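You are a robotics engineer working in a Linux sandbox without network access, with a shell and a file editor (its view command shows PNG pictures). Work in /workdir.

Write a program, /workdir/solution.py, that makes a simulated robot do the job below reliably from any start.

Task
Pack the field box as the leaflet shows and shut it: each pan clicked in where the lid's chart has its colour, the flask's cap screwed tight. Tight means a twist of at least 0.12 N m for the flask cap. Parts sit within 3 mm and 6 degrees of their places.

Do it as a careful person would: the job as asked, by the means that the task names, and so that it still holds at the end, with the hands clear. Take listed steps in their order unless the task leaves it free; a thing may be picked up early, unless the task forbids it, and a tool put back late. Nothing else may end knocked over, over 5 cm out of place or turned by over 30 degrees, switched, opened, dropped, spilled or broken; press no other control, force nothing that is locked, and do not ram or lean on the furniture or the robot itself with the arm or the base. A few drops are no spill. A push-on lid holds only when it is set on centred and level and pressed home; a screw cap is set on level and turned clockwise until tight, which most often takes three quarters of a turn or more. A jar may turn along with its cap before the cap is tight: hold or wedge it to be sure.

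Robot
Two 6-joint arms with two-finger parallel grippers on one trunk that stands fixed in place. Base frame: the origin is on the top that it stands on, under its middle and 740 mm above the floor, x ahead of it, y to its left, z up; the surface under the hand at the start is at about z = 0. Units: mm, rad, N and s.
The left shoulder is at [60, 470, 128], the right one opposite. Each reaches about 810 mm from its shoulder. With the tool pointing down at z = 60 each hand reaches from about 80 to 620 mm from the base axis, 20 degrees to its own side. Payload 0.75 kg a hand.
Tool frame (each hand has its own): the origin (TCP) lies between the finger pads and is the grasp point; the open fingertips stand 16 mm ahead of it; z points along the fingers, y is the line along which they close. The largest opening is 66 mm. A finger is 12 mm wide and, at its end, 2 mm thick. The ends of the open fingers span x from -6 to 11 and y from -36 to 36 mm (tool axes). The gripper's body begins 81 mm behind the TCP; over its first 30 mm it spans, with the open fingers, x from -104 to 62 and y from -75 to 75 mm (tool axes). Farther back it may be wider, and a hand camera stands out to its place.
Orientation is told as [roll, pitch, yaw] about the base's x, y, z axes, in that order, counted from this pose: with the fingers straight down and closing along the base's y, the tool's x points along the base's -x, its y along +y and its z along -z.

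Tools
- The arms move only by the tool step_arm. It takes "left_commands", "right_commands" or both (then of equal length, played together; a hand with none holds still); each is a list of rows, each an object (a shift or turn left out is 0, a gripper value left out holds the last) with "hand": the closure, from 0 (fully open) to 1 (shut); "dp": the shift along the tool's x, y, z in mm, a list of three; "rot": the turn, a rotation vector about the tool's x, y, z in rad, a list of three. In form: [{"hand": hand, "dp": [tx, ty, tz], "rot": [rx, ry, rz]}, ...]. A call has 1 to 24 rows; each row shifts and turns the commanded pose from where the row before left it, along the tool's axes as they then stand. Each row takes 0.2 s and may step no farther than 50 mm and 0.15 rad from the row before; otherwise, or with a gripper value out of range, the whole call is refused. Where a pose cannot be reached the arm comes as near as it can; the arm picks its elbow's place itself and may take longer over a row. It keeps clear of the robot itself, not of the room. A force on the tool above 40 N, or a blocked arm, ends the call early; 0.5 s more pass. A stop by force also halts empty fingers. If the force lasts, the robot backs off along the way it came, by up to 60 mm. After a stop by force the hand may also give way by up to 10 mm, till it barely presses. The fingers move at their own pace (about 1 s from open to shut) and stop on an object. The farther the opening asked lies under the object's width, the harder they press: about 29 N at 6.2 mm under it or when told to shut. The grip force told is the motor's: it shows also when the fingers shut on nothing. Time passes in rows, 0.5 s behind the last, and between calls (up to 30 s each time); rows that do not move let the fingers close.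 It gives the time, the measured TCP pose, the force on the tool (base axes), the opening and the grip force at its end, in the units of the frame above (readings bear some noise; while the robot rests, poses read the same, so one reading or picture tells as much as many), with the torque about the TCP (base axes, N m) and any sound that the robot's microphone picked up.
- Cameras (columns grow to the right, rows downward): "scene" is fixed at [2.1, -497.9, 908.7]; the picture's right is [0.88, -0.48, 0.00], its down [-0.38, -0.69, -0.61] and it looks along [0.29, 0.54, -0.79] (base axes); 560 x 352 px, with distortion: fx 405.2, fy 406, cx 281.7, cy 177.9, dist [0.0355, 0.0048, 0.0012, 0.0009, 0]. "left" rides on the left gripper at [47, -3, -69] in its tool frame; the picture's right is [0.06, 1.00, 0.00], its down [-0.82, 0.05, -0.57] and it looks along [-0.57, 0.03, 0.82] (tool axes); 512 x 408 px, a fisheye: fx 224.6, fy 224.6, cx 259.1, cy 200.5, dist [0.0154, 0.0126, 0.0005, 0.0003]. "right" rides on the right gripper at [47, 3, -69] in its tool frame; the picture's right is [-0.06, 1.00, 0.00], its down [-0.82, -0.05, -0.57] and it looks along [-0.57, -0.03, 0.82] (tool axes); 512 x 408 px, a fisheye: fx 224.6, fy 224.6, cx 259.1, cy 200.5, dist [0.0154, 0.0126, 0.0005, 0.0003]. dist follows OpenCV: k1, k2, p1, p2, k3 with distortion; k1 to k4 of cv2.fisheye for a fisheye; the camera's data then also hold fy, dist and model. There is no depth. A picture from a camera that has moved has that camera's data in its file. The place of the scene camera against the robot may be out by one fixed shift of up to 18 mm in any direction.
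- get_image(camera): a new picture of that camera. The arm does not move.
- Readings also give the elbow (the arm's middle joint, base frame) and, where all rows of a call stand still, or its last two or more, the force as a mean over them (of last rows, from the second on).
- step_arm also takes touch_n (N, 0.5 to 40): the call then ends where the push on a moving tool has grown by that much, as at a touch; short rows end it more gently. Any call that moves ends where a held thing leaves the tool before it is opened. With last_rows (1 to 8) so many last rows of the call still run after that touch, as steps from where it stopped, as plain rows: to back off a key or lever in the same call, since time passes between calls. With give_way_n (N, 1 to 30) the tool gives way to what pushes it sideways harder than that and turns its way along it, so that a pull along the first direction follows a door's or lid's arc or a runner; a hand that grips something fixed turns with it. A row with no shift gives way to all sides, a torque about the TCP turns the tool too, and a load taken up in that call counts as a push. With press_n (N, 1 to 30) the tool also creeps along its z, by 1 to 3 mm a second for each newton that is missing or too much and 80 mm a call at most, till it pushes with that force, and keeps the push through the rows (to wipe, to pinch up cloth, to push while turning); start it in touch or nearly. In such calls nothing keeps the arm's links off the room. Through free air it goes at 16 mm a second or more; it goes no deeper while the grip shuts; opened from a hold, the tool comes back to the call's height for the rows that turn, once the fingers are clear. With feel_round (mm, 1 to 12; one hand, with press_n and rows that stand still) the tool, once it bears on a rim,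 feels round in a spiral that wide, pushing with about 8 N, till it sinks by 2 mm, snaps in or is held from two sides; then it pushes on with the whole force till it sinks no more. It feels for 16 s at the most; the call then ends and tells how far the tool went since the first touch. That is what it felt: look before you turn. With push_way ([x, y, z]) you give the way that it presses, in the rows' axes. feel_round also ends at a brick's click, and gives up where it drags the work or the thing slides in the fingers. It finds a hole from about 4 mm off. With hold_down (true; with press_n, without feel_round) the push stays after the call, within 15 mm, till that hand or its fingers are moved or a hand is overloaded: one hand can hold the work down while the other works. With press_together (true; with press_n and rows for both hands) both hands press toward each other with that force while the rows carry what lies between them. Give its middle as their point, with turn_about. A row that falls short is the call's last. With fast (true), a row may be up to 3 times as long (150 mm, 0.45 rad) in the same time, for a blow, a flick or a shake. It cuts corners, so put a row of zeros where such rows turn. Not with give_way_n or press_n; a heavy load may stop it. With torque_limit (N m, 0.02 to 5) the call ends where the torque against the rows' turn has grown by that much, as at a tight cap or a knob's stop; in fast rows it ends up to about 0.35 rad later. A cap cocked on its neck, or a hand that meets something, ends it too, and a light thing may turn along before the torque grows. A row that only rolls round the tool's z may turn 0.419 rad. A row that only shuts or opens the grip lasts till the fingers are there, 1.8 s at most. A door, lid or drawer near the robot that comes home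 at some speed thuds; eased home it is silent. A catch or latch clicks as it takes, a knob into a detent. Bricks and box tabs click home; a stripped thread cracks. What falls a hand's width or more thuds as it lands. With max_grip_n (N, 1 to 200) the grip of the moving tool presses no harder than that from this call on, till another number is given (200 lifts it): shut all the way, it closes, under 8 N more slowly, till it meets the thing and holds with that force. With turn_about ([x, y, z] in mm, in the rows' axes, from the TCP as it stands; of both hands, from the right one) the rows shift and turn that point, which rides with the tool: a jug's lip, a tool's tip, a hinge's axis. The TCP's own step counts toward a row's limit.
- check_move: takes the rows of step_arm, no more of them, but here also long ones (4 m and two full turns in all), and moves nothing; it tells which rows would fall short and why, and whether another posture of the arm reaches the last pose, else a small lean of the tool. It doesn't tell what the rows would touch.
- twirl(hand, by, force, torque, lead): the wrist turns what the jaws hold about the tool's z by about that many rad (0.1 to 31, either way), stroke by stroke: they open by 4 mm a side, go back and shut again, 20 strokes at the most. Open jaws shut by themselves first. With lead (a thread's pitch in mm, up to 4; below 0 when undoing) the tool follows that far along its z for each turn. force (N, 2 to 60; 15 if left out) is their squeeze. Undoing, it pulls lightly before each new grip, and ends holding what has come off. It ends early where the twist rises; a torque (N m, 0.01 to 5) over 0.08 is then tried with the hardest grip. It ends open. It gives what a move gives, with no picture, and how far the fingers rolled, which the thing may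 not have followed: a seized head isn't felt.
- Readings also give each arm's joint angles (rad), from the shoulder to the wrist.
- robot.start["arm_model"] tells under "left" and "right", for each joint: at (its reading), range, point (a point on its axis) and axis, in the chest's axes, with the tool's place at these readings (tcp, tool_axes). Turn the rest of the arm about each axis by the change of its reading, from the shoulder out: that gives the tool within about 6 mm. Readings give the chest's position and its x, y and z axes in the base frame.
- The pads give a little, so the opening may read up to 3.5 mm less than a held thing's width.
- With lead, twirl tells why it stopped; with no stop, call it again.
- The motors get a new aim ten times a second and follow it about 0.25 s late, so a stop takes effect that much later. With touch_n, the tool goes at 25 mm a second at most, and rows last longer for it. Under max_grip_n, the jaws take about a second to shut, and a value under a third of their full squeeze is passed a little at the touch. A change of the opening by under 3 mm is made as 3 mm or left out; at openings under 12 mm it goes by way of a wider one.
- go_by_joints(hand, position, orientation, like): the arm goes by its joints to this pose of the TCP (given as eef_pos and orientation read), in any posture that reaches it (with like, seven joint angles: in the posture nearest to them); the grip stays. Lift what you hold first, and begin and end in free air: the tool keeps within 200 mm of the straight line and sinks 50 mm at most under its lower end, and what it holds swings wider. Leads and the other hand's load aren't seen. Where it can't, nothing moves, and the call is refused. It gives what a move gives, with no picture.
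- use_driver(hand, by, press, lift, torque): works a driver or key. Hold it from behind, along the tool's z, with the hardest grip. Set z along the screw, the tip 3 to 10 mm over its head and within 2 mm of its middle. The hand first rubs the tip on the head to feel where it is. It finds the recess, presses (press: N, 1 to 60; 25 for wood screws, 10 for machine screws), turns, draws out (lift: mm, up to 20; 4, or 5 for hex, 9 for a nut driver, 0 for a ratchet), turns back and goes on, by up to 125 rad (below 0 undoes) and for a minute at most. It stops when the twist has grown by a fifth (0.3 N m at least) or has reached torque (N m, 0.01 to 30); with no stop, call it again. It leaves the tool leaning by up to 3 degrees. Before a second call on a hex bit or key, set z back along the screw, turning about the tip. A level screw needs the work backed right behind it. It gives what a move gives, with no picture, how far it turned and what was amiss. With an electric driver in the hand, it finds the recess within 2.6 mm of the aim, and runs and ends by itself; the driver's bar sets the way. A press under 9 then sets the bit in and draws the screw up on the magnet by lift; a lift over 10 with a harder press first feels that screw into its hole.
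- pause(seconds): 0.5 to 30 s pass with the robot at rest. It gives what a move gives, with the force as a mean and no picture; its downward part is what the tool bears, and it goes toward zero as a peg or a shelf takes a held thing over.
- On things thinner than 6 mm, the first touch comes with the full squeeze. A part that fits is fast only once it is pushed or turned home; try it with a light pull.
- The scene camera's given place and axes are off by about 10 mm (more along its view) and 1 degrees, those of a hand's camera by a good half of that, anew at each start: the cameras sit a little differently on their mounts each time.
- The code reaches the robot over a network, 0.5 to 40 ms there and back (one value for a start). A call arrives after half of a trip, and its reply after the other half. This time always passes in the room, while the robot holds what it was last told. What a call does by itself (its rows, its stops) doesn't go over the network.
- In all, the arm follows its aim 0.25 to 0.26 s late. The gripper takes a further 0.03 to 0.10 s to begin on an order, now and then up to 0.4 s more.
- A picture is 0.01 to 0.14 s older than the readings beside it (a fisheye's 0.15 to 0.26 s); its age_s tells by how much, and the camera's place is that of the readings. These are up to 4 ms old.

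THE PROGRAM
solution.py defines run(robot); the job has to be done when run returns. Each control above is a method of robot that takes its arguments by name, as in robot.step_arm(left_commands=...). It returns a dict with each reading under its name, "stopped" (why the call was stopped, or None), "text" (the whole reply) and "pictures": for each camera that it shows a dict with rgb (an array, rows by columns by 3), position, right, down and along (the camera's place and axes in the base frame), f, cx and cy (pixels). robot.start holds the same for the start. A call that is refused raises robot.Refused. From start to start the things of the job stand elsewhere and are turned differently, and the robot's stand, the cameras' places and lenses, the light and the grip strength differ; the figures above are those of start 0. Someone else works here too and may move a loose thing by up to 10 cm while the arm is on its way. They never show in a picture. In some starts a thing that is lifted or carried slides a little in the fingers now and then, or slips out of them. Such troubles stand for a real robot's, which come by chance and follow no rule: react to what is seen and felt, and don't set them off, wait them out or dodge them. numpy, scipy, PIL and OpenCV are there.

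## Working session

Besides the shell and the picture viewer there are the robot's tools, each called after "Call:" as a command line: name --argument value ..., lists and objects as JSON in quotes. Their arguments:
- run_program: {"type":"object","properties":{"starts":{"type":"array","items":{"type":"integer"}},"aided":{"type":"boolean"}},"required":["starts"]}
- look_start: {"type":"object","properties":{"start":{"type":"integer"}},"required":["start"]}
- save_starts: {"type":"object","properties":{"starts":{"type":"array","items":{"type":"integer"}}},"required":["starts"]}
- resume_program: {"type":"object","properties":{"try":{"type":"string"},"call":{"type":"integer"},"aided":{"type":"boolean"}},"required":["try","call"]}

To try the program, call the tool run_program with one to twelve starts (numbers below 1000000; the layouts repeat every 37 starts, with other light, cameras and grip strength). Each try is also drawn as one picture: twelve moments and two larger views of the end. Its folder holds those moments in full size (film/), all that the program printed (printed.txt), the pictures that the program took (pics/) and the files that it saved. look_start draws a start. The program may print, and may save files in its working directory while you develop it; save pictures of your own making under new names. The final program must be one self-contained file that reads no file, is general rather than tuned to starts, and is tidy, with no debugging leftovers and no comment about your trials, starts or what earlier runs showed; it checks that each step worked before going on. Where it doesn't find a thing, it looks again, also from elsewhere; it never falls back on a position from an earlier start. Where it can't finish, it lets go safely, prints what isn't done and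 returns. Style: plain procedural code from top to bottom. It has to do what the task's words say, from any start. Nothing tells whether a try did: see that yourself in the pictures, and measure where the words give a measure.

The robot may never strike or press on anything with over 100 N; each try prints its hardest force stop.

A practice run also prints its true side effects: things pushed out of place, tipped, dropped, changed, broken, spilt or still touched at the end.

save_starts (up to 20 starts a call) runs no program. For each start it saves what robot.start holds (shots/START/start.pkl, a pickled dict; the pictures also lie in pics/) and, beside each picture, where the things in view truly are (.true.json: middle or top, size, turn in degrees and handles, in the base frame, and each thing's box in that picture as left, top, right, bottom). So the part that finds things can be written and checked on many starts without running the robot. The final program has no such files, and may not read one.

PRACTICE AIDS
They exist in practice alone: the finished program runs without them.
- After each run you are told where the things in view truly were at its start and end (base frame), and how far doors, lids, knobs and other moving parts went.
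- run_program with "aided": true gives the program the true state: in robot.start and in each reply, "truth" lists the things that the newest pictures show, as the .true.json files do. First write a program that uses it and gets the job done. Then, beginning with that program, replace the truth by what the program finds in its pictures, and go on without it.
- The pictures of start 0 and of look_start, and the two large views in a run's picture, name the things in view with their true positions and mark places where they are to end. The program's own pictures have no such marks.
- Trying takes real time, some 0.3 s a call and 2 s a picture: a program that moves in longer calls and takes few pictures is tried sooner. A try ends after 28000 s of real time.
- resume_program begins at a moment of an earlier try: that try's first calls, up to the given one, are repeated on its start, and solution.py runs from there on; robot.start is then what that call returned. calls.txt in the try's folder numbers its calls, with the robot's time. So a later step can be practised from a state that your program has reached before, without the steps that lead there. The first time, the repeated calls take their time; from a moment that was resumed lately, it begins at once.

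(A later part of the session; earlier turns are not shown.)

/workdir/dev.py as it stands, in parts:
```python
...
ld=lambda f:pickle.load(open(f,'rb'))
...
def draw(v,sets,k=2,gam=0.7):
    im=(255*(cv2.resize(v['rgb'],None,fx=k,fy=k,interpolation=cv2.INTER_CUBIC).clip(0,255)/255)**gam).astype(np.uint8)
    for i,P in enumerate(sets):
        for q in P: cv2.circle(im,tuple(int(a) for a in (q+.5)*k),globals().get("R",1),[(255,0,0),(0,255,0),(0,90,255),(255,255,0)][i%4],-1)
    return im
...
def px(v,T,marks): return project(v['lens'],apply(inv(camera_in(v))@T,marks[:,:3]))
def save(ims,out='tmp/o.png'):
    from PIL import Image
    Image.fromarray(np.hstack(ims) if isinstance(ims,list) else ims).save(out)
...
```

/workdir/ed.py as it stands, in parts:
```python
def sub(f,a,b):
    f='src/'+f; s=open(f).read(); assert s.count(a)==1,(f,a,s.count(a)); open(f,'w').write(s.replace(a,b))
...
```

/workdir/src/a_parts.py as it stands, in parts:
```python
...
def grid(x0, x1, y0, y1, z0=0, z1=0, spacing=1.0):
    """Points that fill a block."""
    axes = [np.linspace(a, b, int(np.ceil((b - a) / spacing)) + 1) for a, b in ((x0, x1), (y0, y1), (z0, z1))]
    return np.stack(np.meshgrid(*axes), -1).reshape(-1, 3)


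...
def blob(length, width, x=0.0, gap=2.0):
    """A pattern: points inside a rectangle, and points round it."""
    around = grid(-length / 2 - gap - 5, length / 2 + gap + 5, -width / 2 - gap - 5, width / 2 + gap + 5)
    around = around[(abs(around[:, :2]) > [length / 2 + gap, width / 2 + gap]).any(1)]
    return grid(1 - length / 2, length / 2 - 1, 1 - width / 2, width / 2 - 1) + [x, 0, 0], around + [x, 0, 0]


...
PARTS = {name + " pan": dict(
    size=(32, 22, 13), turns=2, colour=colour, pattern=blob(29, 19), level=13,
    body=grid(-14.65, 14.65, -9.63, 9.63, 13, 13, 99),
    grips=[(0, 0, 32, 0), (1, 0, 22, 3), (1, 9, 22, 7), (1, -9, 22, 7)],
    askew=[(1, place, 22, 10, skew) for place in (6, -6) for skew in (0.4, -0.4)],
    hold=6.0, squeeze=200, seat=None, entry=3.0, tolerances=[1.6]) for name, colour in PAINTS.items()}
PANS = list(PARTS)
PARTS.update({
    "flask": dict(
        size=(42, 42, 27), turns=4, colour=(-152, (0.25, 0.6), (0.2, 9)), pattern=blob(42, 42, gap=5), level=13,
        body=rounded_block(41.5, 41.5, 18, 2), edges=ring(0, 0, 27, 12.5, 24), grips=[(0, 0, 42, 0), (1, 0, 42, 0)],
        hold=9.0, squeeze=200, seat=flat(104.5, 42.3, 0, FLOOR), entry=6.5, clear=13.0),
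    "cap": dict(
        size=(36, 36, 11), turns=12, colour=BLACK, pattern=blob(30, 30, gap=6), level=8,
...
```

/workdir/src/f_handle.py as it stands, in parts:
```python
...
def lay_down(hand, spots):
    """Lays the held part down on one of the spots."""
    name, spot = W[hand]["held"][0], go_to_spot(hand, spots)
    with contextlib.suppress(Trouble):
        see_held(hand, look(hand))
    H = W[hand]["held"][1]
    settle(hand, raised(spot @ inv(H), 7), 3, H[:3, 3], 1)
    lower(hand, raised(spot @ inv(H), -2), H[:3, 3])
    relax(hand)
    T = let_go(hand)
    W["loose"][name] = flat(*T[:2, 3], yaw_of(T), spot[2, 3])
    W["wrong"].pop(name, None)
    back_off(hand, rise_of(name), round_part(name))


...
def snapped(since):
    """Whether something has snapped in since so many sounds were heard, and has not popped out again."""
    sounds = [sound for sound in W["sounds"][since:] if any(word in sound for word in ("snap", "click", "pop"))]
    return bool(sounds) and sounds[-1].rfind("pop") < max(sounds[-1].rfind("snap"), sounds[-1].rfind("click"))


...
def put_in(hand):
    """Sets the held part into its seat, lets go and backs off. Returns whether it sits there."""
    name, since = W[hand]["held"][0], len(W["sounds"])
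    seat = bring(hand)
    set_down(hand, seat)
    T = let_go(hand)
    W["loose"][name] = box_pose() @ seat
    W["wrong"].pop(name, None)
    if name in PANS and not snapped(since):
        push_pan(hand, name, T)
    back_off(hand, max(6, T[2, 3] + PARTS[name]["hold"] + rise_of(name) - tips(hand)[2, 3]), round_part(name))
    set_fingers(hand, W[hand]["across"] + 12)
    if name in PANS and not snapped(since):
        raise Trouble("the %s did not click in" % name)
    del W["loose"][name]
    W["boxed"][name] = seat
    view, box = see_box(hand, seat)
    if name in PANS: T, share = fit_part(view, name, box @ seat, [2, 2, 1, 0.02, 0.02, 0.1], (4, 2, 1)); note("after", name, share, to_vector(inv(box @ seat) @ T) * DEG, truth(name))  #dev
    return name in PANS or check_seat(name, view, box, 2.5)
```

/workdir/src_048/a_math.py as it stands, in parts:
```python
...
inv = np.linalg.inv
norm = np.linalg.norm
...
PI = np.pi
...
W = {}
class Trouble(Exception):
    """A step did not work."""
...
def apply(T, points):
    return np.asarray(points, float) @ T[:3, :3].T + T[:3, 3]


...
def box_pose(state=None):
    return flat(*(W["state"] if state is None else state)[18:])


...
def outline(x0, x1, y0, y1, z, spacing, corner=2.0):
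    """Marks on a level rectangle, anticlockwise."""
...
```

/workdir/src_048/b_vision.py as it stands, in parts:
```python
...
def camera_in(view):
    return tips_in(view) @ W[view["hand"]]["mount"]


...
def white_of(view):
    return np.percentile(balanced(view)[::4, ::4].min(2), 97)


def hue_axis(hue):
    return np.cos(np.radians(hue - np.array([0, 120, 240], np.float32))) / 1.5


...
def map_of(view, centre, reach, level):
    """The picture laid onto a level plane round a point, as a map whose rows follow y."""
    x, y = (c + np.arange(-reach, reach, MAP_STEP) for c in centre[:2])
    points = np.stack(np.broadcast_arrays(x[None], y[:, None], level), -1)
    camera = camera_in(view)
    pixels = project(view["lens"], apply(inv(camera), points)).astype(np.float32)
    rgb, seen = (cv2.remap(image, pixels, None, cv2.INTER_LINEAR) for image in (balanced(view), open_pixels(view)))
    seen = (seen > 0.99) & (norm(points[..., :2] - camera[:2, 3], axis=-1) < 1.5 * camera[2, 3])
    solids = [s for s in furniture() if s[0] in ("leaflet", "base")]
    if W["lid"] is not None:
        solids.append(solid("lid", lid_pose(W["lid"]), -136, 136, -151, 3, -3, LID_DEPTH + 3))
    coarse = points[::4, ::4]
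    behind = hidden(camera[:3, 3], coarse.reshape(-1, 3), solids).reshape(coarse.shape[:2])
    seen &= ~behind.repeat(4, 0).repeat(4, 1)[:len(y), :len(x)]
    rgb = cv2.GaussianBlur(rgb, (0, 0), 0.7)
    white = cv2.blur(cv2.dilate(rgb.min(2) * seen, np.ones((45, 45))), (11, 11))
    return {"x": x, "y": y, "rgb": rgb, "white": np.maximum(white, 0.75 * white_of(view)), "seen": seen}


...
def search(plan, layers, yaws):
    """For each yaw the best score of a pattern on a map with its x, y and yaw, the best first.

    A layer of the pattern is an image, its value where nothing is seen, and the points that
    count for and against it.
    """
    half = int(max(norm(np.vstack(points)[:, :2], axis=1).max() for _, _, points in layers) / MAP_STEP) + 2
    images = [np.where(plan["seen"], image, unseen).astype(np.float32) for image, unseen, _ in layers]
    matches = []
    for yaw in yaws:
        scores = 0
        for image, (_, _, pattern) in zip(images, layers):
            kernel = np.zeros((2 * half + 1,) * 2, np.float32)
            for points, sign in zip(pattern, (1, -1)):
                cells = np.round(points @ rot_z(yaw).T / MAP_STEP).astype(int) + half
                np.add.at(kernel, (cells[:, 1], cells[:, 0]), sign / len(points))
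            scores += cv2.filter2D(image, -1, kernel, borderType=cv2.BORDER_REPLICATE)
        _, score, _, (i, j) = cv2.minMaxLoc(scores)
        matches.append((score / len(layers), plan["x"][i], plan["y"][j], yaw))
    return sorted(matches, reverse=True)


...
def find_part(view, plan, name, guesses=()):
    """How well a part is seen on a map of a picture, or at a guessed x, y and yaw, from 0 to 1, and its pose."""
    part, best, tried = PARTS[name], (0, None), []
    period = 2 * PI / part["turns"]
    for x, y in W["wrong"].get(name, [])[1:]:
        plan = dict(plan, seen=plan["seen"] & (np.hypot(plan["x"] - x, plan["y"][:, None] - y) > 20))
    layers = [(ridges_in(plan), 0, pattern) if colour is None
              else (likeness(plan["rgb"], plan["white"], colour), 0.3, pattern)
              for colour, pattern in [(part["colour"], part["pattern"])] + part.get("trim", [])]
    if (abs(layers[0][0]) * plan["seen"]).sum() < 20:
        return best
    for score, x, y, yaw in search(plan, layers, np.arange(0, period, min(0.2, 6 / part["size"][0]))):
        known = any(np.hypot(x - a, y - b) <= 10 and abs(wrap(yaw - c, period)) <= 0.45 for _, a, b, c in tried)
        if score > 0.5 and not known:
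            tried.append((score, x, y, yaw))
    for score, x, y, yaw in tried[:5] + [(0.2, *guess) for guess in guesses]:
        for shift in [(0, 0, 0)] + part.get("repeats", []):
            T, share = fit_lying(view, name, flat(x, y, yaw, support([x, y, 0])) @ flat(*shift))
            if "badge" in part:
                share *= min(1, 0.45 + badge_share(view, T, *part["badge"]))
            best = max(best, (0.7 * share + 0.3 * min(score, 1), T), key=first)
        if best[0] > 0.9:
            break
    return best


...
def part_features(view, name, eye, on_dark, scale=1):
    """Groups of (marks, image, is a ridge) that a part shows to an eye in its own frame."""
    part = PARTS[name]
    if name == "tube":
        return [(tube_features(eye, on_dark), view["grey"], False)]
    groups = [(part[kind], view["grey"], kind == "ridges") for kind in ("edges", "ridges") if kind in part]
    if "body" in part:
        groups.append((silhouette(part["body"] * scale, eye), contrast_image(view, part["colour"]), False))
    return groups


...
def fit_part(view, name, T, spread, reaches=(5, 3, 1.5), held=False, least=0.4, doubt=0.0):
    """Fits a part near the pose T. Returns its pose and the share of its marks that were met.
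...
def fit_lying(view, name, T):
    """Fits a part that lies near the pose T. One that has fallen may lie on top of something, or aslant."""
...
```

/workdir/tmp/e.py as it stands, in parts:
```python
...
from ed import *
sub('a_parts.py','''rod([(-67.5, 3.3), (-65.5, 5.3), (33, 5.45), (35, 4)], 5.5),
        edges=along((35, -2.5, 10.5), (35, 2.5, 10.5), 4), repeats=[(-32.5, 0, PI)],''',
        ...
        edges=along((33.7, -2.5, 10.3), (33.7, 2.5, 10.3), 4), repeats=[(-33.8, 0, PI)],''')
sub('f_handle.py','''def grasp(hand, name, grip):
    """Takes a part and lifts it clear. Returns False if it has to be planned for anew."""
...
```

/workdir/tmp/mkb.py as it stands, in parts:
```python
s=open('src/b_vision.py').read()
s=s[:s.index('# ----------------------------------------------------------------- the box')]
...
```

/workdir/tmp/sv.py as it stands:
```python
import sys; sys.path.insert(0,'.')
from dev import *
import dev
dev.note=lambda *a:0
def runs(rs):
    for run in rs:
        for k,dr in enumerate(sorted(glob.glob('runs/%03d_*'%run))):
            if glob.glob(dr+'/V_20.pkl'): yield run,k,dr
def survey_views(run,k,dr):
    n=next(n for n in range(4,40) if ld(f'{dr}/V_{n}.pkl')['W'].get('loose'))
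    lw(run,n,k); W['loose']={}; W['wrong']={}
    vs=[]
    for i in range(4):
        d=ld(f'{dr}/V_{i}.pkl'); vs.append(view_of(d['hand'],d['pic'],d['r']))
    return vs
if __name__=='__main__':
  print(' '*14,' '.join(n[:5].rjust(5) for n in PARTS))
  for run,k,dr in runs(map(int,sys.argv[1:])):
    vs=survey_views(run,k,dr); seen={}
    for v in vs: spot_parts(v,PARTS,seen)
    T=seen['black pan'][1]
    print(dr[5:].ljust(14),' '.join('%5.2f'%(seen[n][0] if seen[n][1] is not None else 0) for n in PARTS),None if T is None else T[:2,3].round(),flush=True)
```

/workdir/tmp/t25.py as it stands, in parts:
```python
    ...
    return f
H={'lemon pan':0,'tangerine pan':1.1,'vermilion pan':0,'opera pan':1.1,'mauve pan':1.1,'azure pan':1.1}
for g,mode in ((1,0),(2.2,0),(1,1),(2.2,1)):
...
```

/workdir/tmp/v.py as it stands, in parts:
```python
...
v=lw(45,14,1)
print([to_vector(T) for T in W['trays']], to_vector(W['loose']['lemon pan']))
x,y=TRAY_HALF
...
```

View /workdir/tmp/ofalse.png

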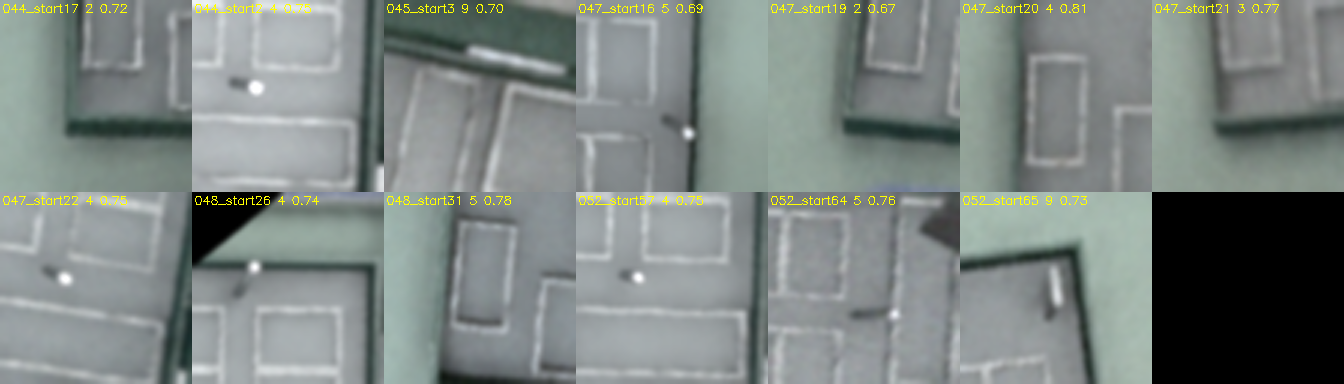

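```bash
cd /workdir && grep -n "fallen" src/*.py && cp -r src src_052 && python3 - <<'E'
from ed import *
sub('a_parts.py','''PANS = list(PARTS)
''','''PANS = list(PARTS)
# Black paint shines and is like many a shadow, so its pan is also told by the light rim round it.
PAN_RIM = outline(-15.35, 15.35, -10.35, 10.35, 13, 3)
PARTS["black pan"].update(
    colour=(None, (0, 0.17), (0, 0.6)), pattern=(grid(-11.5, 11.5, -6.5, 6.5), blob(29, 19)[1]),
    trim=[(None, (outline(-15.4, 15.4, -10.4, 10.4, 0, 1, 0)[:, :3], outline(-12, 12, -7, 7, 0, 1, 0)[:, :3]))])
''')
sub('b_vision.py','''    return {"x": x, "y": y, "rgb": rgb, "white": np.maximum(white, 0.75 * white_of(view)), "seen": seen}
''','''    return {"points": points, "rgb": rgb, "white": np.maximum(white, 0.75 * white_of(view)), "seen": seen}


def searched_area(plan, name):
    """A map without the places where a part was sought in vain, and without the box unless it may lie there."""
    seen = plan["seen"].copy()
    for place in W["wrong"].get(name, [])[1:]:
        seen &= norm(plan["points"][..., :2] - place, axis=-1) > 20
    if name not in W["fallen"] and name not in W["boxed"]:
        seen &= (abs(apply(inv(box_pose()), plan["points"])[..., :2]) > [133, 73]).any(-1)
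    return dict(plan, seen=seen)
''')
sub('b_vision.py','''plan["x"][i], plan["y"][j], yaw))''','''*plan["points"][j, i, :2], yaw))''')
sub('b_vision.py','''    period = 2 * PI / part["turns"]
    for x, y in W["wrong"].get(name, [])[1:]:
        plan = dict(plan, seen=plan["seen"] & (np.hypot(plan["x"] - x, plan["y"][:, None] - y) > 20))
''','''    period, plan = 2 * PI / part["turns"], searched_area(plan, name)
''')
sub('b_vision.py','''    if (abs(layers[0][0]) * plan["seen"]).sum() < 20:
''','''    if (abs(layers[0][0]) * plan["seen"]).sum() < 20:
''')
sub('b_vision.py','''    groups = [(part[kind], view["grey"], kind == "ridges")''','''    if name == "black pan" and on_dark and norm(eye) > 170:
        return [(PAN_RIM, view["grey"], True)]
    groups = [(part[kind], view["grey"], kind == "ridges")''')
sub('e_survey.py','''        W["wrong"].pop(name, None)
        raise''','''        W["wrong"].pop(name, None)
        W["fallen"].add(name)
        raise''')
sub('f_handle.py','''    if name in PANS and not snapped(since):
        raise Trouble("the %s did not click in" % name)''','''    if name in PANS and not snapped(since):
        W["fallen"].add(name)
        raise Trouble("the %s did not click in" % name)''')
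E
grep -n '"x"\]\|"y"\]' src/*.py; grep -n '\["colour"\]' src/*.py | cut -c1-170
```

```text
src/b_vision.py:344:    """Fits a part that lies near the pose T. One that has fallen may lie on top of something, or aslant."""
src/b_vision.py:349:    if name in W["fallen"] and share < 0.8:
src/d_motion.py:45:        W["fallen"].add(held[0])
src/f_handle.py:281:        W["fallen"].add(name)
src/h_job.py:57:             boxed={}, loose={}, hints={}, wrong={}, fallen=set(), failed={}, sounds=[],
src/b_vision.py:230:              for colour, pattern in [(part["colour"], part["pattern"])] + part.get("trim", [])]
src/b_vision.py:279:        groups.append((silhouette(part["body"] * scale, eye), contrast_image(view, part["colour"]), False))
src/b_vision.py:385:            image = contrast_image(view, PARTS[name]["colour"])
src/e_survey.py:82:                scores[k] = np.maximum(scores[k], [likeness(rgb, 1, PARTS[name]["colour"]) for name in PANS])
```

```bash
cd /workdir && python3 - <<'E'
from ed import *
sub('f_handle.py','''    if name in PANS and not snapped(since):
        W["fallen"].add(name)
        raise Trouble("the %s did not click in" % name)
    del W["loose"][name]
''','''    if name in PANS and not snapped(since):
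        raise Trouble("the %s did not click in" % name)
    del W["loose"][name]
    W["fallen"].discard(name)
''')
sub('f_handle.py','''    W["loose"][name] = box_pose() @ seat
    W["wrong"].pop(name, None)
    if name in PANS and''','''    W["loose"][name] = box_pose() @ seat
    W["wrong"].pop(name, None)
    W["fallen"].add(name)
    if name in PANS and''')
E
(python3 tmp/bk2.py G > tmp/G.txt 2>&1 & python3 tmp/sv.py 44 45 46 47 48 52 > tmp/sv.txt 2>&1; wait); cat tmp/G.txt tmp/sv.txt
```

```text
G vis 129 hits 129 >.75: 129 >.9: 127 | false >.6: 0 >.75: 0 max 0.00
G close 26 hits 26 >.75: 26 >.9: 26 | false >.6: 0 >.75: 0 max 0.00
G none 56 hits 0 >.75: 0 >.9: 0 | false >.6: 11 >.75: 0 max 0.73
               lemon tange vermi opera mauve azure lagoo leaf  earth black flask   cap spong  tube brush erase inser
044_start17     1.00  0.99  0.98  1.00  0.99  0.99  0.98  0.96  0.98  1.00  0.74  1.00  0.97  1.00  0.97  0.97  0.92 [231. 319.]
044_start2      1.00  0.98  0.98  1.00  0.99  0.98  0.98  0.94  0.92  1.00  0.92  0.95  0.96  0.99  0.96  0.91  0.96 [267. 345.]
044_start27     1.00  0.98  0.98  0.94  0.98  1.00  0.99  0.94  0.93  1.00  0.95  1.00  0.81  1.00  0.97  0.94  0.95 [185. 322.]
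044_start4      1.00  0.96  0.98  1.00  0.92  0.98  0.98  0.92  0.98  1.00  0.87  1.00  0.79  1.00  0.95  0.97  0.96 [106. 228.]
045_start10     0.99  0.98  0.96  1.00  0.98  0.99  0.96  0.93  0.98  1.00  0.95  0.99  0.90  0.67  0.97  0.95  0.98 [173. 262.]
045_start18     1.00  0.98  0.98  0.98  0.98  0.99  0.96  0.94  0.00  1.00  0.86  1.00  0.76  1.00  0.96  0.98  0.88 [164. 324.]
045_start23     0.98  0.98  0.98  0.95  0.99  0.99  0.98  0.97  0.95  1.00  0.87  1.00  0.90  1.00  0.98  0.97  0.90 [199. 219.]
045_start3      0.89  0.95  0.96  0.94  0.98  0.95  0.98  0.92  0.93  0.85  0.79  0.95  0.78  1.00  0.93  0.94  0.95 [ 96. 219.]
045_start6      1.00  0.98  0.96  1.00  0.99  0.99  0.97  0.93  0.98  0.96  0.89  1.00  0.96  0.96  0.94  0.98  0.88 [216. 232.]
045_start8      1.00  0.98  0.93  1.00  0.98  0.98  0.97  0.93  0.76  1.00  0.74  0.99  0.77  0.99  0.96  0.97  0.89 [190. 308.]
046_start12     1.00  0.98  0.98  1.00  0.99  0.99  0.97  0.94  0.98  1.00  0.90  1.00  0.93  1.00  0.95  0.98  0.89 [122. 236.]
046_start14     1.00  0.98  0.98  1.00  0.99  0.98  0.97  0.94  0.82  1.00  0.62  0.00  0.90  1.00  0.96  0.94  0.85 [256. 281.]
046_start18     1.00  0.99  0.98  0.98  0.99  0.98  0.96  0.94  0.00  1.00  0.81  1.00  0.69  1.00  0.96  0.98  0.93 [164. 324.]
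046_start5      1.00  0.96  0.95  0.95  0.97  0.97  0.97  0.93  0.95  1.00  0.86  1.00  0.95  1.00  0.96  0.94  0.86 [122. 231.]
047_start16     1.00  0.99  0.98  1.00  0.99  0.97  0.99  0.96  0.00  1.00  0.91  0.96  0.83  1.00  0.97  0.99  0.92 [157. 377.]
047_start19     1.00  0.96  0.97  1.00  0.99  0.97  0.96  0.91  0.98  0.98  0.96  1.00  0.96  0.99  0.97  0.91  0.95 [218. 257.]
047_start20     1.00  0.98  0.97  1.00  0.98  0.99  0.97  0.95  0.81  1.00  0.75  1.00  0.96  1.00  0.96  0.98  0.88 [148. 329.]
047_start21     1.00  0.99  0.97  1.00  0.99  0.99  0.98  0.97  0.85  1.00  0.86  0.99  0.67  1.00  0.97  0.97  0.91 [246. 320.]
047_start22     1.00  0.99  0.98  0.99  0.99  0.99  0.98  0.96  0.81  1.00  0.83  0.93  0.93  1.00  0.91  0.91  0.89 [245. 361.]
048_start11     1.00  0.94  0.00  0.98  0.97  0.93  0.98  0.96  0.95  1.00  0.84  1.00  0.85  1.00  0.94  0.91  0.78 [173. 342.]
048_start13     0.90  0.98  0.99  0.90  0.99  0.98  0.99  0.96  0.99  1.00  0.87  1.00  0.94  1.00  0.95  0.94  0.84 [201. 300.]
048_start26     1.00  0.98  0.98  1.00  0.99  0.98  0.99  0.94  0.00  1.00  0.89  0.99  0.82  0.99  0.94  0.98  0.92 [245. 337.]
048_start31     1.00  0.99  0.78  1.00  0.99  0.93  0.98  0.97  0.99  1.00  0.88  1.00  0.82  0.99  0.94  0.97  0.95 [143. 339.]
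048_start32     1.00  0.98  0.96  1.00  0.99  0.97  0.97  0.96  0.98  1.00  0.00  1.00  0.82  0.99  0.94  0.91  0.88 [269. 290.]
052_start42     1.00  0.96  0.97  1.00  0.98  0.96  0.97  0.95  0.98  1.00  0.88  0.99  0.86  0.99  0.95  0.88  0.86 [117. 229.]
052_start57     1.00  0.98  0.98  1.00  0.99  0.98  0.98  0.95  0.98  1.00  0.70  0.98  0.96  1.00  0.93  0.98  0.86 [145. 328.]
052_start64     1.00  0.98  0.99  1.00  0.99  0.99  0.99  0.96  0.99  1.00  0.84  1.00  0.81  1.00  0.96  0.91  0.92 [187. 323.]
052_start65     0.00  0.97  0.97  0.96  0.98  0.97  0.97  0.93  0.96  0.84  0.95  0.98  0.97  1.00  0.97  0.92  0.93 [105. 230.]
```

```bash
cd /workdir && cat > tmp/sv2.py <<'E'
import sys; sys.path.insert(0,'.'); sys.path.insert(0,'tmp')
from sv import *
cases=[('045_start18','earth brown pan'),('047_start16','earth brown pan'),('048_start26','earth brown pan'),('045_start8','earth brown pan'),('048_start11','vermilion pan'),('048_start31','vermilion pan'),('052_start65','lemon pan'),('046_start14','cap'),('046_start14','flask'),('048_start32','flask'),('045_start10','tube'),('047_start21','sponge'),('046_start18','sponge'),('052_start57','flask')]
tiles=[]
for d,name in cases:
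    run=int(d[:3]); drs=sorted(glob.glob('runs/%03d_*'%run)); k=drs.index('runs/'+d); dr=drs[k]
    n=next(n for n in range(4,90) if name in (ld(f'{dr}/V_{n}.pkl')['W'].get('loose') or {}))
    T=ld(f'{dr}/V_{n}.pkl')['W']['loose'][name]
    vs=survey_views(run,k,dr)
    vs=vs[:2] if T[1,3]>0 else vs[2:]
    for v in vs:
        p=map_of(v,T[:3,3],40,T[2,3]+PARTS[name]['level'])
        im=(255*(np.clip(p['rgb']/white_of(v),0,1))).astype(np.uint8)[::-1]
        im[~p['seen'][::-1]]//=2
        im=cv2.resize(im,(160,160),interpolation=cv2.INTER_CUBIC).copy()
        c=np.median(p['rgb'][28:36,28:36].reshape(-1,3),0); w=p['white'][32,32]
        hue=np.degrees(np.arctan2(c@hue_axis(90),c@hue_axis(0)))
        q,F=find_part(v,map_of(v,camera_in(v)[:3,3],220,16),name)
        txt='%s %s'%(d,name[:6]); cv2.putText(im,txt,(2,12),0,0.4,(255,0,255),1)
        print(txt,'hue %.0f sat %.2f val %.2f'%(hue,1-c.min()/c.max(),c.max()/w),'seen %.2f'%p['seen'][20:44,20:44].mean(),'q %.2f'%q,PARTS[name]['colour'])
        tiles.append(im)
while len(tiles)%8: tiles.append(tiles[0]*0)
save(np.vstack([np.hstack(tiles[i:i+8]) for i in range(0,len(tiles),8)]))
E
python3 tmp/sv2.py
```

```text
045_start18 earth  hue 21 sat 0.61 val 0.67 seen 0.78 q 0.00 (19, (0.25, 1), (0.25, 0.88))
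045_start18 earth  hue 20 sat 0.56 val 0.62 seen 0.33 q 0.00 (19, (0.25, 1), (0.25, 0.88))
047_start16 earth  hue 21 sat 0.59 val 0.68 seen 1.00 q 0.00 (19, (0.25, 1), (0.25, 0.88))
047_start16 earth  hue 94 sat 0.01 val 0.22 seen 0.00 q 0.00 (19, (0.25, 1), (0.25, 0.88))
048_start26 earth  hue 21 sat 0.59 val 0.65 seen 0.93 q 0.00 (19, (0.25, 1), (0.25, 0.88))
048_start26 earth  hue 162 sat 0.00 val 0.26 seen 0.09 q 0.00 (19, (0.25, 1), (0.25, 0.88))
045_start8 earth  hue 21 sat 0.60 val 0.65 seen 1.00 q 0.00 (19, (0.25, 1), (0.25, 0.88))
045_start8 earth  hue 20 sat 0.57 val 0.63 seen 0.66 q 0.76 (19, (0.25, 1), (0.25, 0.88))
048_start11 vermil hue -1 sat 0.70 val 1.14 seen 0.47 q 0.00 (0, (0.46, 1), (0.6, 9))
048_start11 vermil hue 0 sat nan val 0.00 seen 0.00 q 0.00 (0, (0.46, 1), (0.6, 9))
048_start31 vermil hue -0 sat 0.70 val 1.14 seen 0.70 q 0.78 (0, (0.46, 1), (0.6, 9))
048_start31 vermil hue 0 sat nan val 0.00 seen 0.00 q 0.00 (0, (0.46, 1), (0.6, 9))
052_start65 lemon  hue 55 sat 0.70 val 0.55 seen 0.36 q 0.00 (55, (0.3, 1), (0.7, 9))
052_start65 lemon  hue 0 sat nan val 0.00 seen 0.00 q 0.00 (55, (0.3, 1), (0.7, 9))
046_start14 cap hue -31 sat 0.03 val 0.28 seen 1.00 q 0.26 (None, (0, 0.17), (0, 0.52))
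046_start14 cap hue -0 sat 0.02 val 0.36 seen 0.80 q 0.53 (None, (0, 0.17), (0, 0.52))
046_start14 flask hue -151 sat 0.45 val 0.82 seen 0.73 q 0.00 (-152, (0.25, 0.6), (0.2, 9))
046_start14 flask hue -150 sat 0.36 val 0.79 seen 0.51 q 0.62 (-152, (0.25, 0.6), (0.2, 9))
048_start32 flask hue -152 sat 0.48 val 0.79 seen 1.00 q 0.00 (-152, (0.25, 0.6), (0.2, 9))
048_start32 flask hue 89 sat 0.06 val 0.18 seen 0.03 q 0.00 (-152, (0.25, 0.6), (0.2, 9))
045_start10 tube hue 154 sat 0.03 val 0.72 seen 1.00 q 0.67 (-147, (0.1, 0.5), (0.15, 0.65))
045_start10 tube hue 14 sat 0.01 val 0.64 seen 0.00 q 0.57 (-147, (0.1, 0.5), (0.15, 0.65))
047_start21 sponge hue 44 sat 0.59 val 1.01 seen 1.00 q 0.00 (45, (0.3, 1), (0.3, 9))
047_start21 sponge hue 44 sat 0.64 val 0.86 seen 1.00 q 0.67 (45, (0.3, 1), (0.3, 9))
046_start18 sponge hue 44 sat 0.60 val 0.95 seen 1.00 q 0.00 (45, (0.3, 1), (0.3, 9))
046_start18 sponge hue 44 sat 0.65 val 0.83 seen 1.00 q 0.69 (45, (0.3, 1), (0.3, 9))
052_start57 flask hue -152 sat 0.44 val 0.88 seen 1.00 q 0.00 (-152, (0.25, 0.6), (0.2, 9))
052_start57 flask hue -152 sat 0.36 val 0.80 seen 0.71 q 0.70 (-152, (0.25, 0.6), (0.2, 9))/workdir/tmp/sv2.py:20: RuntimeWarning: invalid value encountered in scalar divide
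  print(txt,'hue %.0f sat %.2f val %.2f'%(hue,1-c.min()/c.max(),c.max()/w),'seen %.2f'%p['seen'][20:44,20:44].mean(),'q %.2f'%q,PARTS[name]['colour'])
```

View /workdir/tmp/o.png

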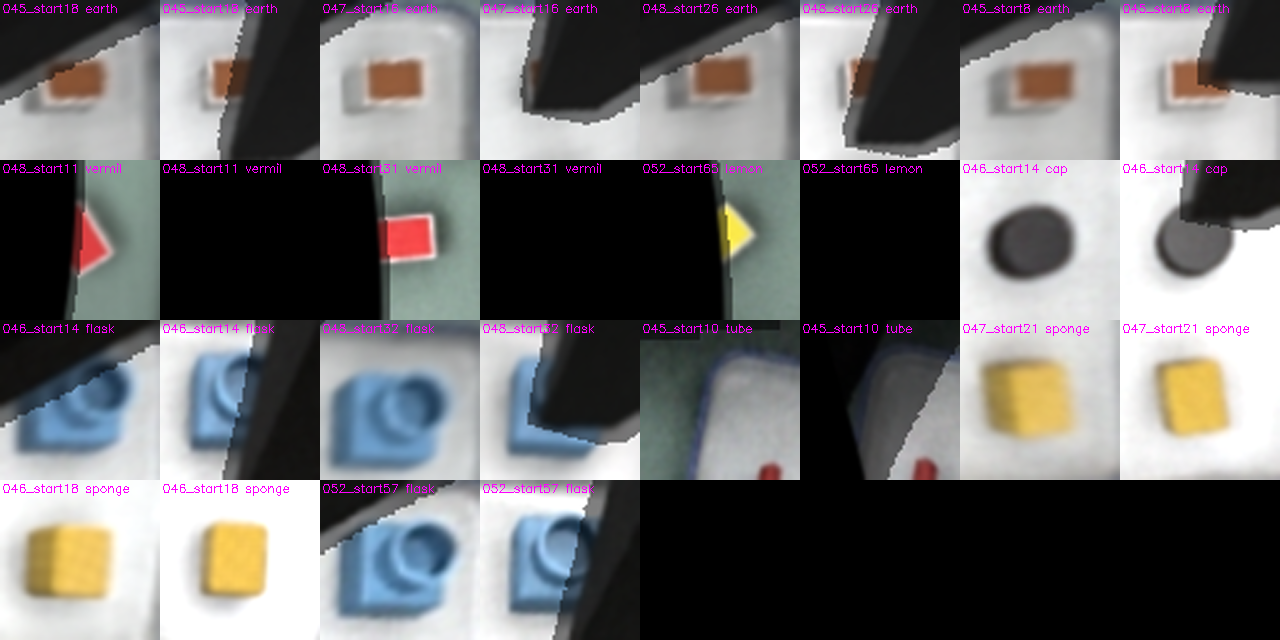

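```bash
cd /workdir && grep -h " search " runs/04[4-8]*/log.txt runs/052*/log.txt | cut -c1-150 | grep -v "black pan"; cat > tmp/cp.py <<'E'
import sys; sys.path.insert(0,'.'); sys.path.insert(0,'tmp')
from sv import *
d='046_start14'; name='cap'
run=int(d[:3]); drs=sorted(glob.glob('runs/%03d_*'%run)); k=drs.index('runs/'+d); dr=drs[k]
n=next(n for n in range(4,90) if name in (ld(f'{dr}/V_{n}.pkl')['W'].get('loose') or {}))
T=ld(f'{dr}/V_{n}.pkl')['W']['loose'][name]
vs=survey_views(run,k,dr)
vs=vs[:2] if T[1,3]>0 else vs[2:]
ims=[]
for v in vs:
    F,s=fit_lying(v,name,T); print(s,F[:3,3],camera_in(v)[:3,3])
    for dz in (2,5,10,20):
        G,s=fit_part(v,name,T,[5,5,dz,0.01,0.01,0.3],least=1,doubt=0.5); print('  ',dz,s,G[:3,3])
    m=part_features(v,name,apply(inv(F),camera_in(v)[:3,3]),False)[0][0]
    P=px(v,F,m); im=draw(v,[P],8,1); c=(P.mean(0)*8).astype(int); ims.append(im[c[1]-250:c[1]+250,c[0]-250:c[0]+250])
save(ims)
E
python3 tmp/cp.py
```

```text
 840.9 search tube 0.97 [417.73 220.56   4.02   0.     0.    -0.75] ([425.0, 220.0, 12.0], -84.0, 5, [3.0, 21.0], array([-184.43, -147.53,   12.  ]))
1007.9 search insert 0.98 [ 304.71 -205.35    4.23    0.      0.     78.42] ([311.0, -206.0, 10.0], -101.0, 0, [4.0, 15.0], array([-26.53, 264.22,  10
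  89.2 search earth brown pan 0.98 [438.8  437.69   3.89   0.     0.     2.11] ([434.0, 444.0, 11.0], -87.0, 0, [4.0, 17.0], array([-228.34, -317.78, 
 302.8 search lemon pan 0.60 None ([379.0, 147.0, 34.0], 9.0, 172, [25.0, 43.0], array([-107.94,  -40.76,   34.  ]))
 451.4 search lemon pan 0.60 None ([379.0, 147.0, 34.0], 9.0, 172, [25.0, 43.0], array([-107.94,  -40.76,   34.  ]))
 600.5 search lemon pan 0.60 None ([379.0, 147.0, 34.0], 9.0, 172, [25.0, 43.0], array([-107.94,  -40.76,   34.  ]))
 749.9 search lemon pan 0.60 None ([379.0, 147.0, 34.0], 9.0, 172, [25.0, 43.0], array([-107.94,  -40.76,   34.  ]))
 898.5 search lemon pan 0.60 None ([379.0, 147.0, 34.0], 9.0, 172, [25.0, 43.0], array([-107.94,  -40.76,   34.  ]))
1047.1 search lemon pan 0.60 None ([379.0, 147.0, 34.0], 9.0, 172, [25.0, 43.0], array([-107.94,  -40.76,   34.  ]))
1195.3 search lemon pan 0.60 None ([379.0, 147.0, 34.0], 9.0, 172, [25.0, 43.0], array([-107.94,  -40.76,   34.  ]))
1245.7 search tangerine pan 0.81 [423.77 192.74   0.16   0.     0.    37.71] ([412.0, 193.0, 31.0], -54.0, 8, [23.0, 40.0], array([-150.44,  -78.16,  
1388.0 search tangerine pan 0.60 None ([412.0, 193.0, 31.0], -54.0, 8, [23.0, 40.0], array([-150.44,  -78.16,   31.  ]))
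1393.5 search tangerine pan 0.82 [419.85 189.76   0.1    0.     0.    37.25] ([412.0, 193.0, 31.0], -54.0, 8, [23.0, 40.0], array([-150.44,  -78.16,  
1401.3 search tangerine pan 0.78 [419.77 189.99   0.1    0.     0.    37.78] ([412.0, 193.0, 31.0], -54.0, 8, [23.0, 40.0], array([-150.44,  -78.16,  
1542.4 search tangerine pan 0.60 None ([412.0, 193.0, 31.0], -54.0, 8, [23.0, 40.0], array([-150.44,  -78.16,   31.  ]))
1547.9 search tangerine pan 0.84 [419.82 189.96   0.1    0.     0.    37.25] ([412.0, 193.0, 31.0], -54.0, 8, [23.0, 40.0], array([-150.44,  -78.16,  
1556.3 search tangerine pan 0.78 [418.92 189.57   0.11   0.     0.    36.9 ] ([412.0, 193.0, 31.0], -54.0, 8, [23.0, 40.0], array([-150.44,  -78.16,  
1594.4 search tangerine pan 0.81 [428.48 188.97   0.17   0.     0.    38.24] ([417.0, 190.0, 32.0], -53.0, 8, [23.0, 40.0], array([-153.32,  -76.8 ,  
2352.0 search opera pan 1.00 [442.32 284.19   4.2    0.     0.    25.92] ([436.0, 293.0, 22.0], -65.0, 8, [14.0, 31.0], array([-193.32, -173.6 ,   22.
3233.5 search mauve pan 1.00 [356.57 245.76   4.11   0.     0.    34.6 ] ([353.0, 253.0, 16.0], -55.0, 9, [8.0, 25.0], array([-106.67, -150.87,   16. 
4071.0 search azure pan 0.67 [479.03 140.53   0.05   0.     0.    31.88] ([460.0, 140.0, 40.0], -63.0, 8, [32.0, 48.0], array([-183.04,  -19.32,   40.
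4247.3 search azure pan 0.61 [481.72 133.54   0.03   0.     0.    33.6 ] ([460.0, 140.0, 40.0], -63.0, 8, [32.0, 48.0], array([-183.04,  -19.32,   40.
4410.6 search azure pan 0.60 None ([460.0, 140.0, 40.0], -63.0, 8, [32.0, 48.0], array([-183.04,  -19.32,   40.  ]))
4561.3 search azure pan 0.67 [473.36 134.58   0.02   0.     0.    27.24] ([460.0, 140.0, 40.0], -63.0, 8, [32.0, 48.0], array([-183.04,  -19.32,   40.
4598.2 search lagoon pan 0.94 [210.89 309.21  -0.07   0.     0.   149.79] ([204.0, 313.0, 7.0], 61.0, 0, [0.0, 13.0], array([  27.48, -245.47,    7.  
5390.9 search leaf green pan 0.77 [395.58 210.09   0.15   0.     0.    45.65] ([387.0, 225.0, 24.0], -42.0, 8, [16.0, 33.0], array([-131.03, -118.56, 
5603.6 search leaf green pan 0.60 None ([387.0, 225.0, 24.0], -42.0, 8, [16.0, 33.0], array([-131.03, -118.56,   24.  ]))
5609.1 search leaf green pan 0.98 [393.24 221.25   0.19   0.     0.    47.77] ([387.0, 225.0, 24.0], -42.0, 8, [16.0, 33.0], array([-131.03, -118.56, 
5638.8 search earth brown pan 0.98 [410.   312.36   4.14   0.     0.    37.53] ([403.0, 320.0, 14.0], -52.0, 8, [5.0, 22.0], array([-167.99, -207.53, 
5888.3 search earth brown pan 0.81 [201.04 183.55   0.02   0.     0.     1.97] ([204.0, 189.0, 15.0], -87.0, 40, [-1.0, 30.0], array([  55.15, -125.63
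6785.9 search earth brown pan 0.60 None ([86.0, 127.0, 11.0], -58.0, 90, [0.0, 22.0], array([186.03, -92.21,  11.  ]))
7170.2 search tube 0.85 [488.42 149.66   0.08   0.     0.    29.4 ] ([473.0, 168.0, 33.0], 118.0, 164, [17.0, 48.0], array([-199.1 ,  -37.96,   33.  ]
7434.3 search tube 0.60 None ([481.0, 170.0, 32.0], 115.0, 167, [17.0, 46.0], array([-207.34,  -37.97,   32.  ]))
7444.7 search tube 0.87 [492.96 162.85   0.     0.     0.    25.97] ([481.0, 170.0, 32.0], 115.0, 167, [17.0, 46.0], array([-207.34,  -37.97,   32.  ]
7462.1 search tube 0.83 [500.66 162.92   0.02   0.     0.    28.04] ([488.0, 170.0, 32.0], 116.0, 165, [17.0, 47.0], array([-214.14,  -36.27,   32.  ]
7497.1 search tube 0.83 [499.41 162.31  -0.     0.     0.    28.51] ([488.0, 170.0, 32.0], 116.0, 165, [17.0, 47.0], array([-214.14,  -36.27,   32.  ]
7748.3 search tube 0.63 [234.99 -70.2    4.     0.     0.   166.09] ([497.0, 170.0, 31.0], 117.0, 165, [17.0, 46.0], array([-222.87,  -34.1 ,   31.  ]
8066.7 search brush 0.97 [ 87.69 122.72   0.1    0.     0.   -42.46] ([83.0, 127.0, 27.0], -44.0, 38, [-3.0, 56.0], array([189.24, -92.53,  27.  ]))
8290.2 search eraser 0.60 None ([510.0, 198.0, 31.0], 22.0, 9, [22.0, 41.0], array([-242.26,  -58.12,   31.  ]))
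8434.5 search eraser 0.60 None ([510.0, 198.0, 31.0], 22.0, 9, [22.0, 41.0], array([-242.26,  -58.12,   31.  ]))
8579.6 search eraser 0.60 None ([510.0, 198.0, 31.0], 22.0, 9, [22.0, 41.0], array([-242.26,  -58.12,   31.  ]))
8724.4 search eraser 0.60 None ([510.0, 198.0, 31.0], 22.0, 9, [22.0, 41.0], array([-242.26,  -58.12,   31.  ]))
8869.6 search eraser 0.60 None ([510.0, 198.0, 31.0], 22.0, 9, [22.0, 41.0], array([-242.26,  -58.12,   31.  ]))
9015.1 search eraser 0.60 None ([510.0, 198.0, 31.0], 22.0, 9, [22.0, 41.0], array([-242.26,  -58.12,   31.  ]))
9161.4 search eraser 0.60 None ([510.0, 198.0, 31.0], 22.0, 9, [22.0, 41.0], array([-242.26,  -58.12,   31.  ]))
9307.7 search eraser 0.60 None ([510.0, 198.0, 31.0], 22.0, 9, [22.0, 41.0], array([-242.26,  -58.12,   31.  ]))
9454.0 search eraser 0.60 None ([510.0, 198.0, 31.0], 22.0, 9, [22.0, 41.0], array([-242.26,  -58.12,   31.  ]))
  91.7 search cap 0.93 [ 432.84 -210.86    4.05    0.      0.      7.2 ] None
  86.0 search earth brown pan 0.99 [438.79 437.25   3.9    0.     0.     2.19] ([434.0, 444.0, 11.0], -87.0, 0, [4.0, 17.0], array([-228.34, -317.78, 
  90.4 search earth brown pan 0.99 [428.15 441.38   3.9    0.     0.     2.45] ([434.0, 444.0, 11.0], -87.0, 0, [4.0, 17.0], array([-140.05, -402.13, 
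 332.4 search leaf green pan 0.97 [368.83 275.51   3.91   0.     0.    33.25] ([360.0, 281.0, 11.0], -56.0, 0, [4.0, 17.0], array([-253.61,   84.42,  
  79.8 search vermilion pan 0.95 [ 97.93 261.7   -0.     0.     0.   122.04] ([101.0, 260.0, 7.0], -148.0, 0, [0.0, 13.0], array([-144.23,  225.17,   
 883.1 search tube 0.99 [182.61 -58.78  -0.1    0.     0.    -0.7 ] ([183.0, -63.0, 8.0], -91.0, 5, [-1.0, 17.0], array([ -74.59, -101.46,    8.  ]))
  75.6 search earth brown pan 0.99 [444.96 436.92   3.93   0.     0.     2.25] ([446.0, 437.0, 11.0], -88.0, 0, [4.0, 17.0], array([-368.63,  147.59, 
 103.3 search flask 0.96 [ 435.27 -137.45    3.43    0.      0.     -3.04] ([431.0, -148.0, 18.0], -92.0, 0, [4.0, 31.0], array([236., 129.,  18.]))
  70.0 search lemon pan 1.00 [ 93.49 298.55  -0.04   0.     0.    41.15] ([94.0, 297.0, 7.0], -49.0, 0, [0.0, 13.0], array([  85.46, -268.51,    7.  ]
1.0 [ 429.65 -212.47    3.94] [ 167.37 -290.6   297.39]
   2 1.0 [ 431.17 -212.03    2.28]
   5 1.0 [ 432.95 -211.51    0.29]
   10 1.0 [ 433.79 -211.26   -0.64]
   20 1.0 [ 434.31 -211.11   -1.22]
0.8777777777777778 [ 430.17 -210.52    4.06] [ 319.64 -303.65  297.91]
   2 0.8777777777777778 [ 430.12 -210.56    4.19]
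   5 0.8777777777777778 [ 430.04 -210.63    4.41]
   10 0.8777777777777778 [ 430.   -210.66    4.52]
   20 0.8777777777777778 [ 429.99 -210.67    4.56]
```

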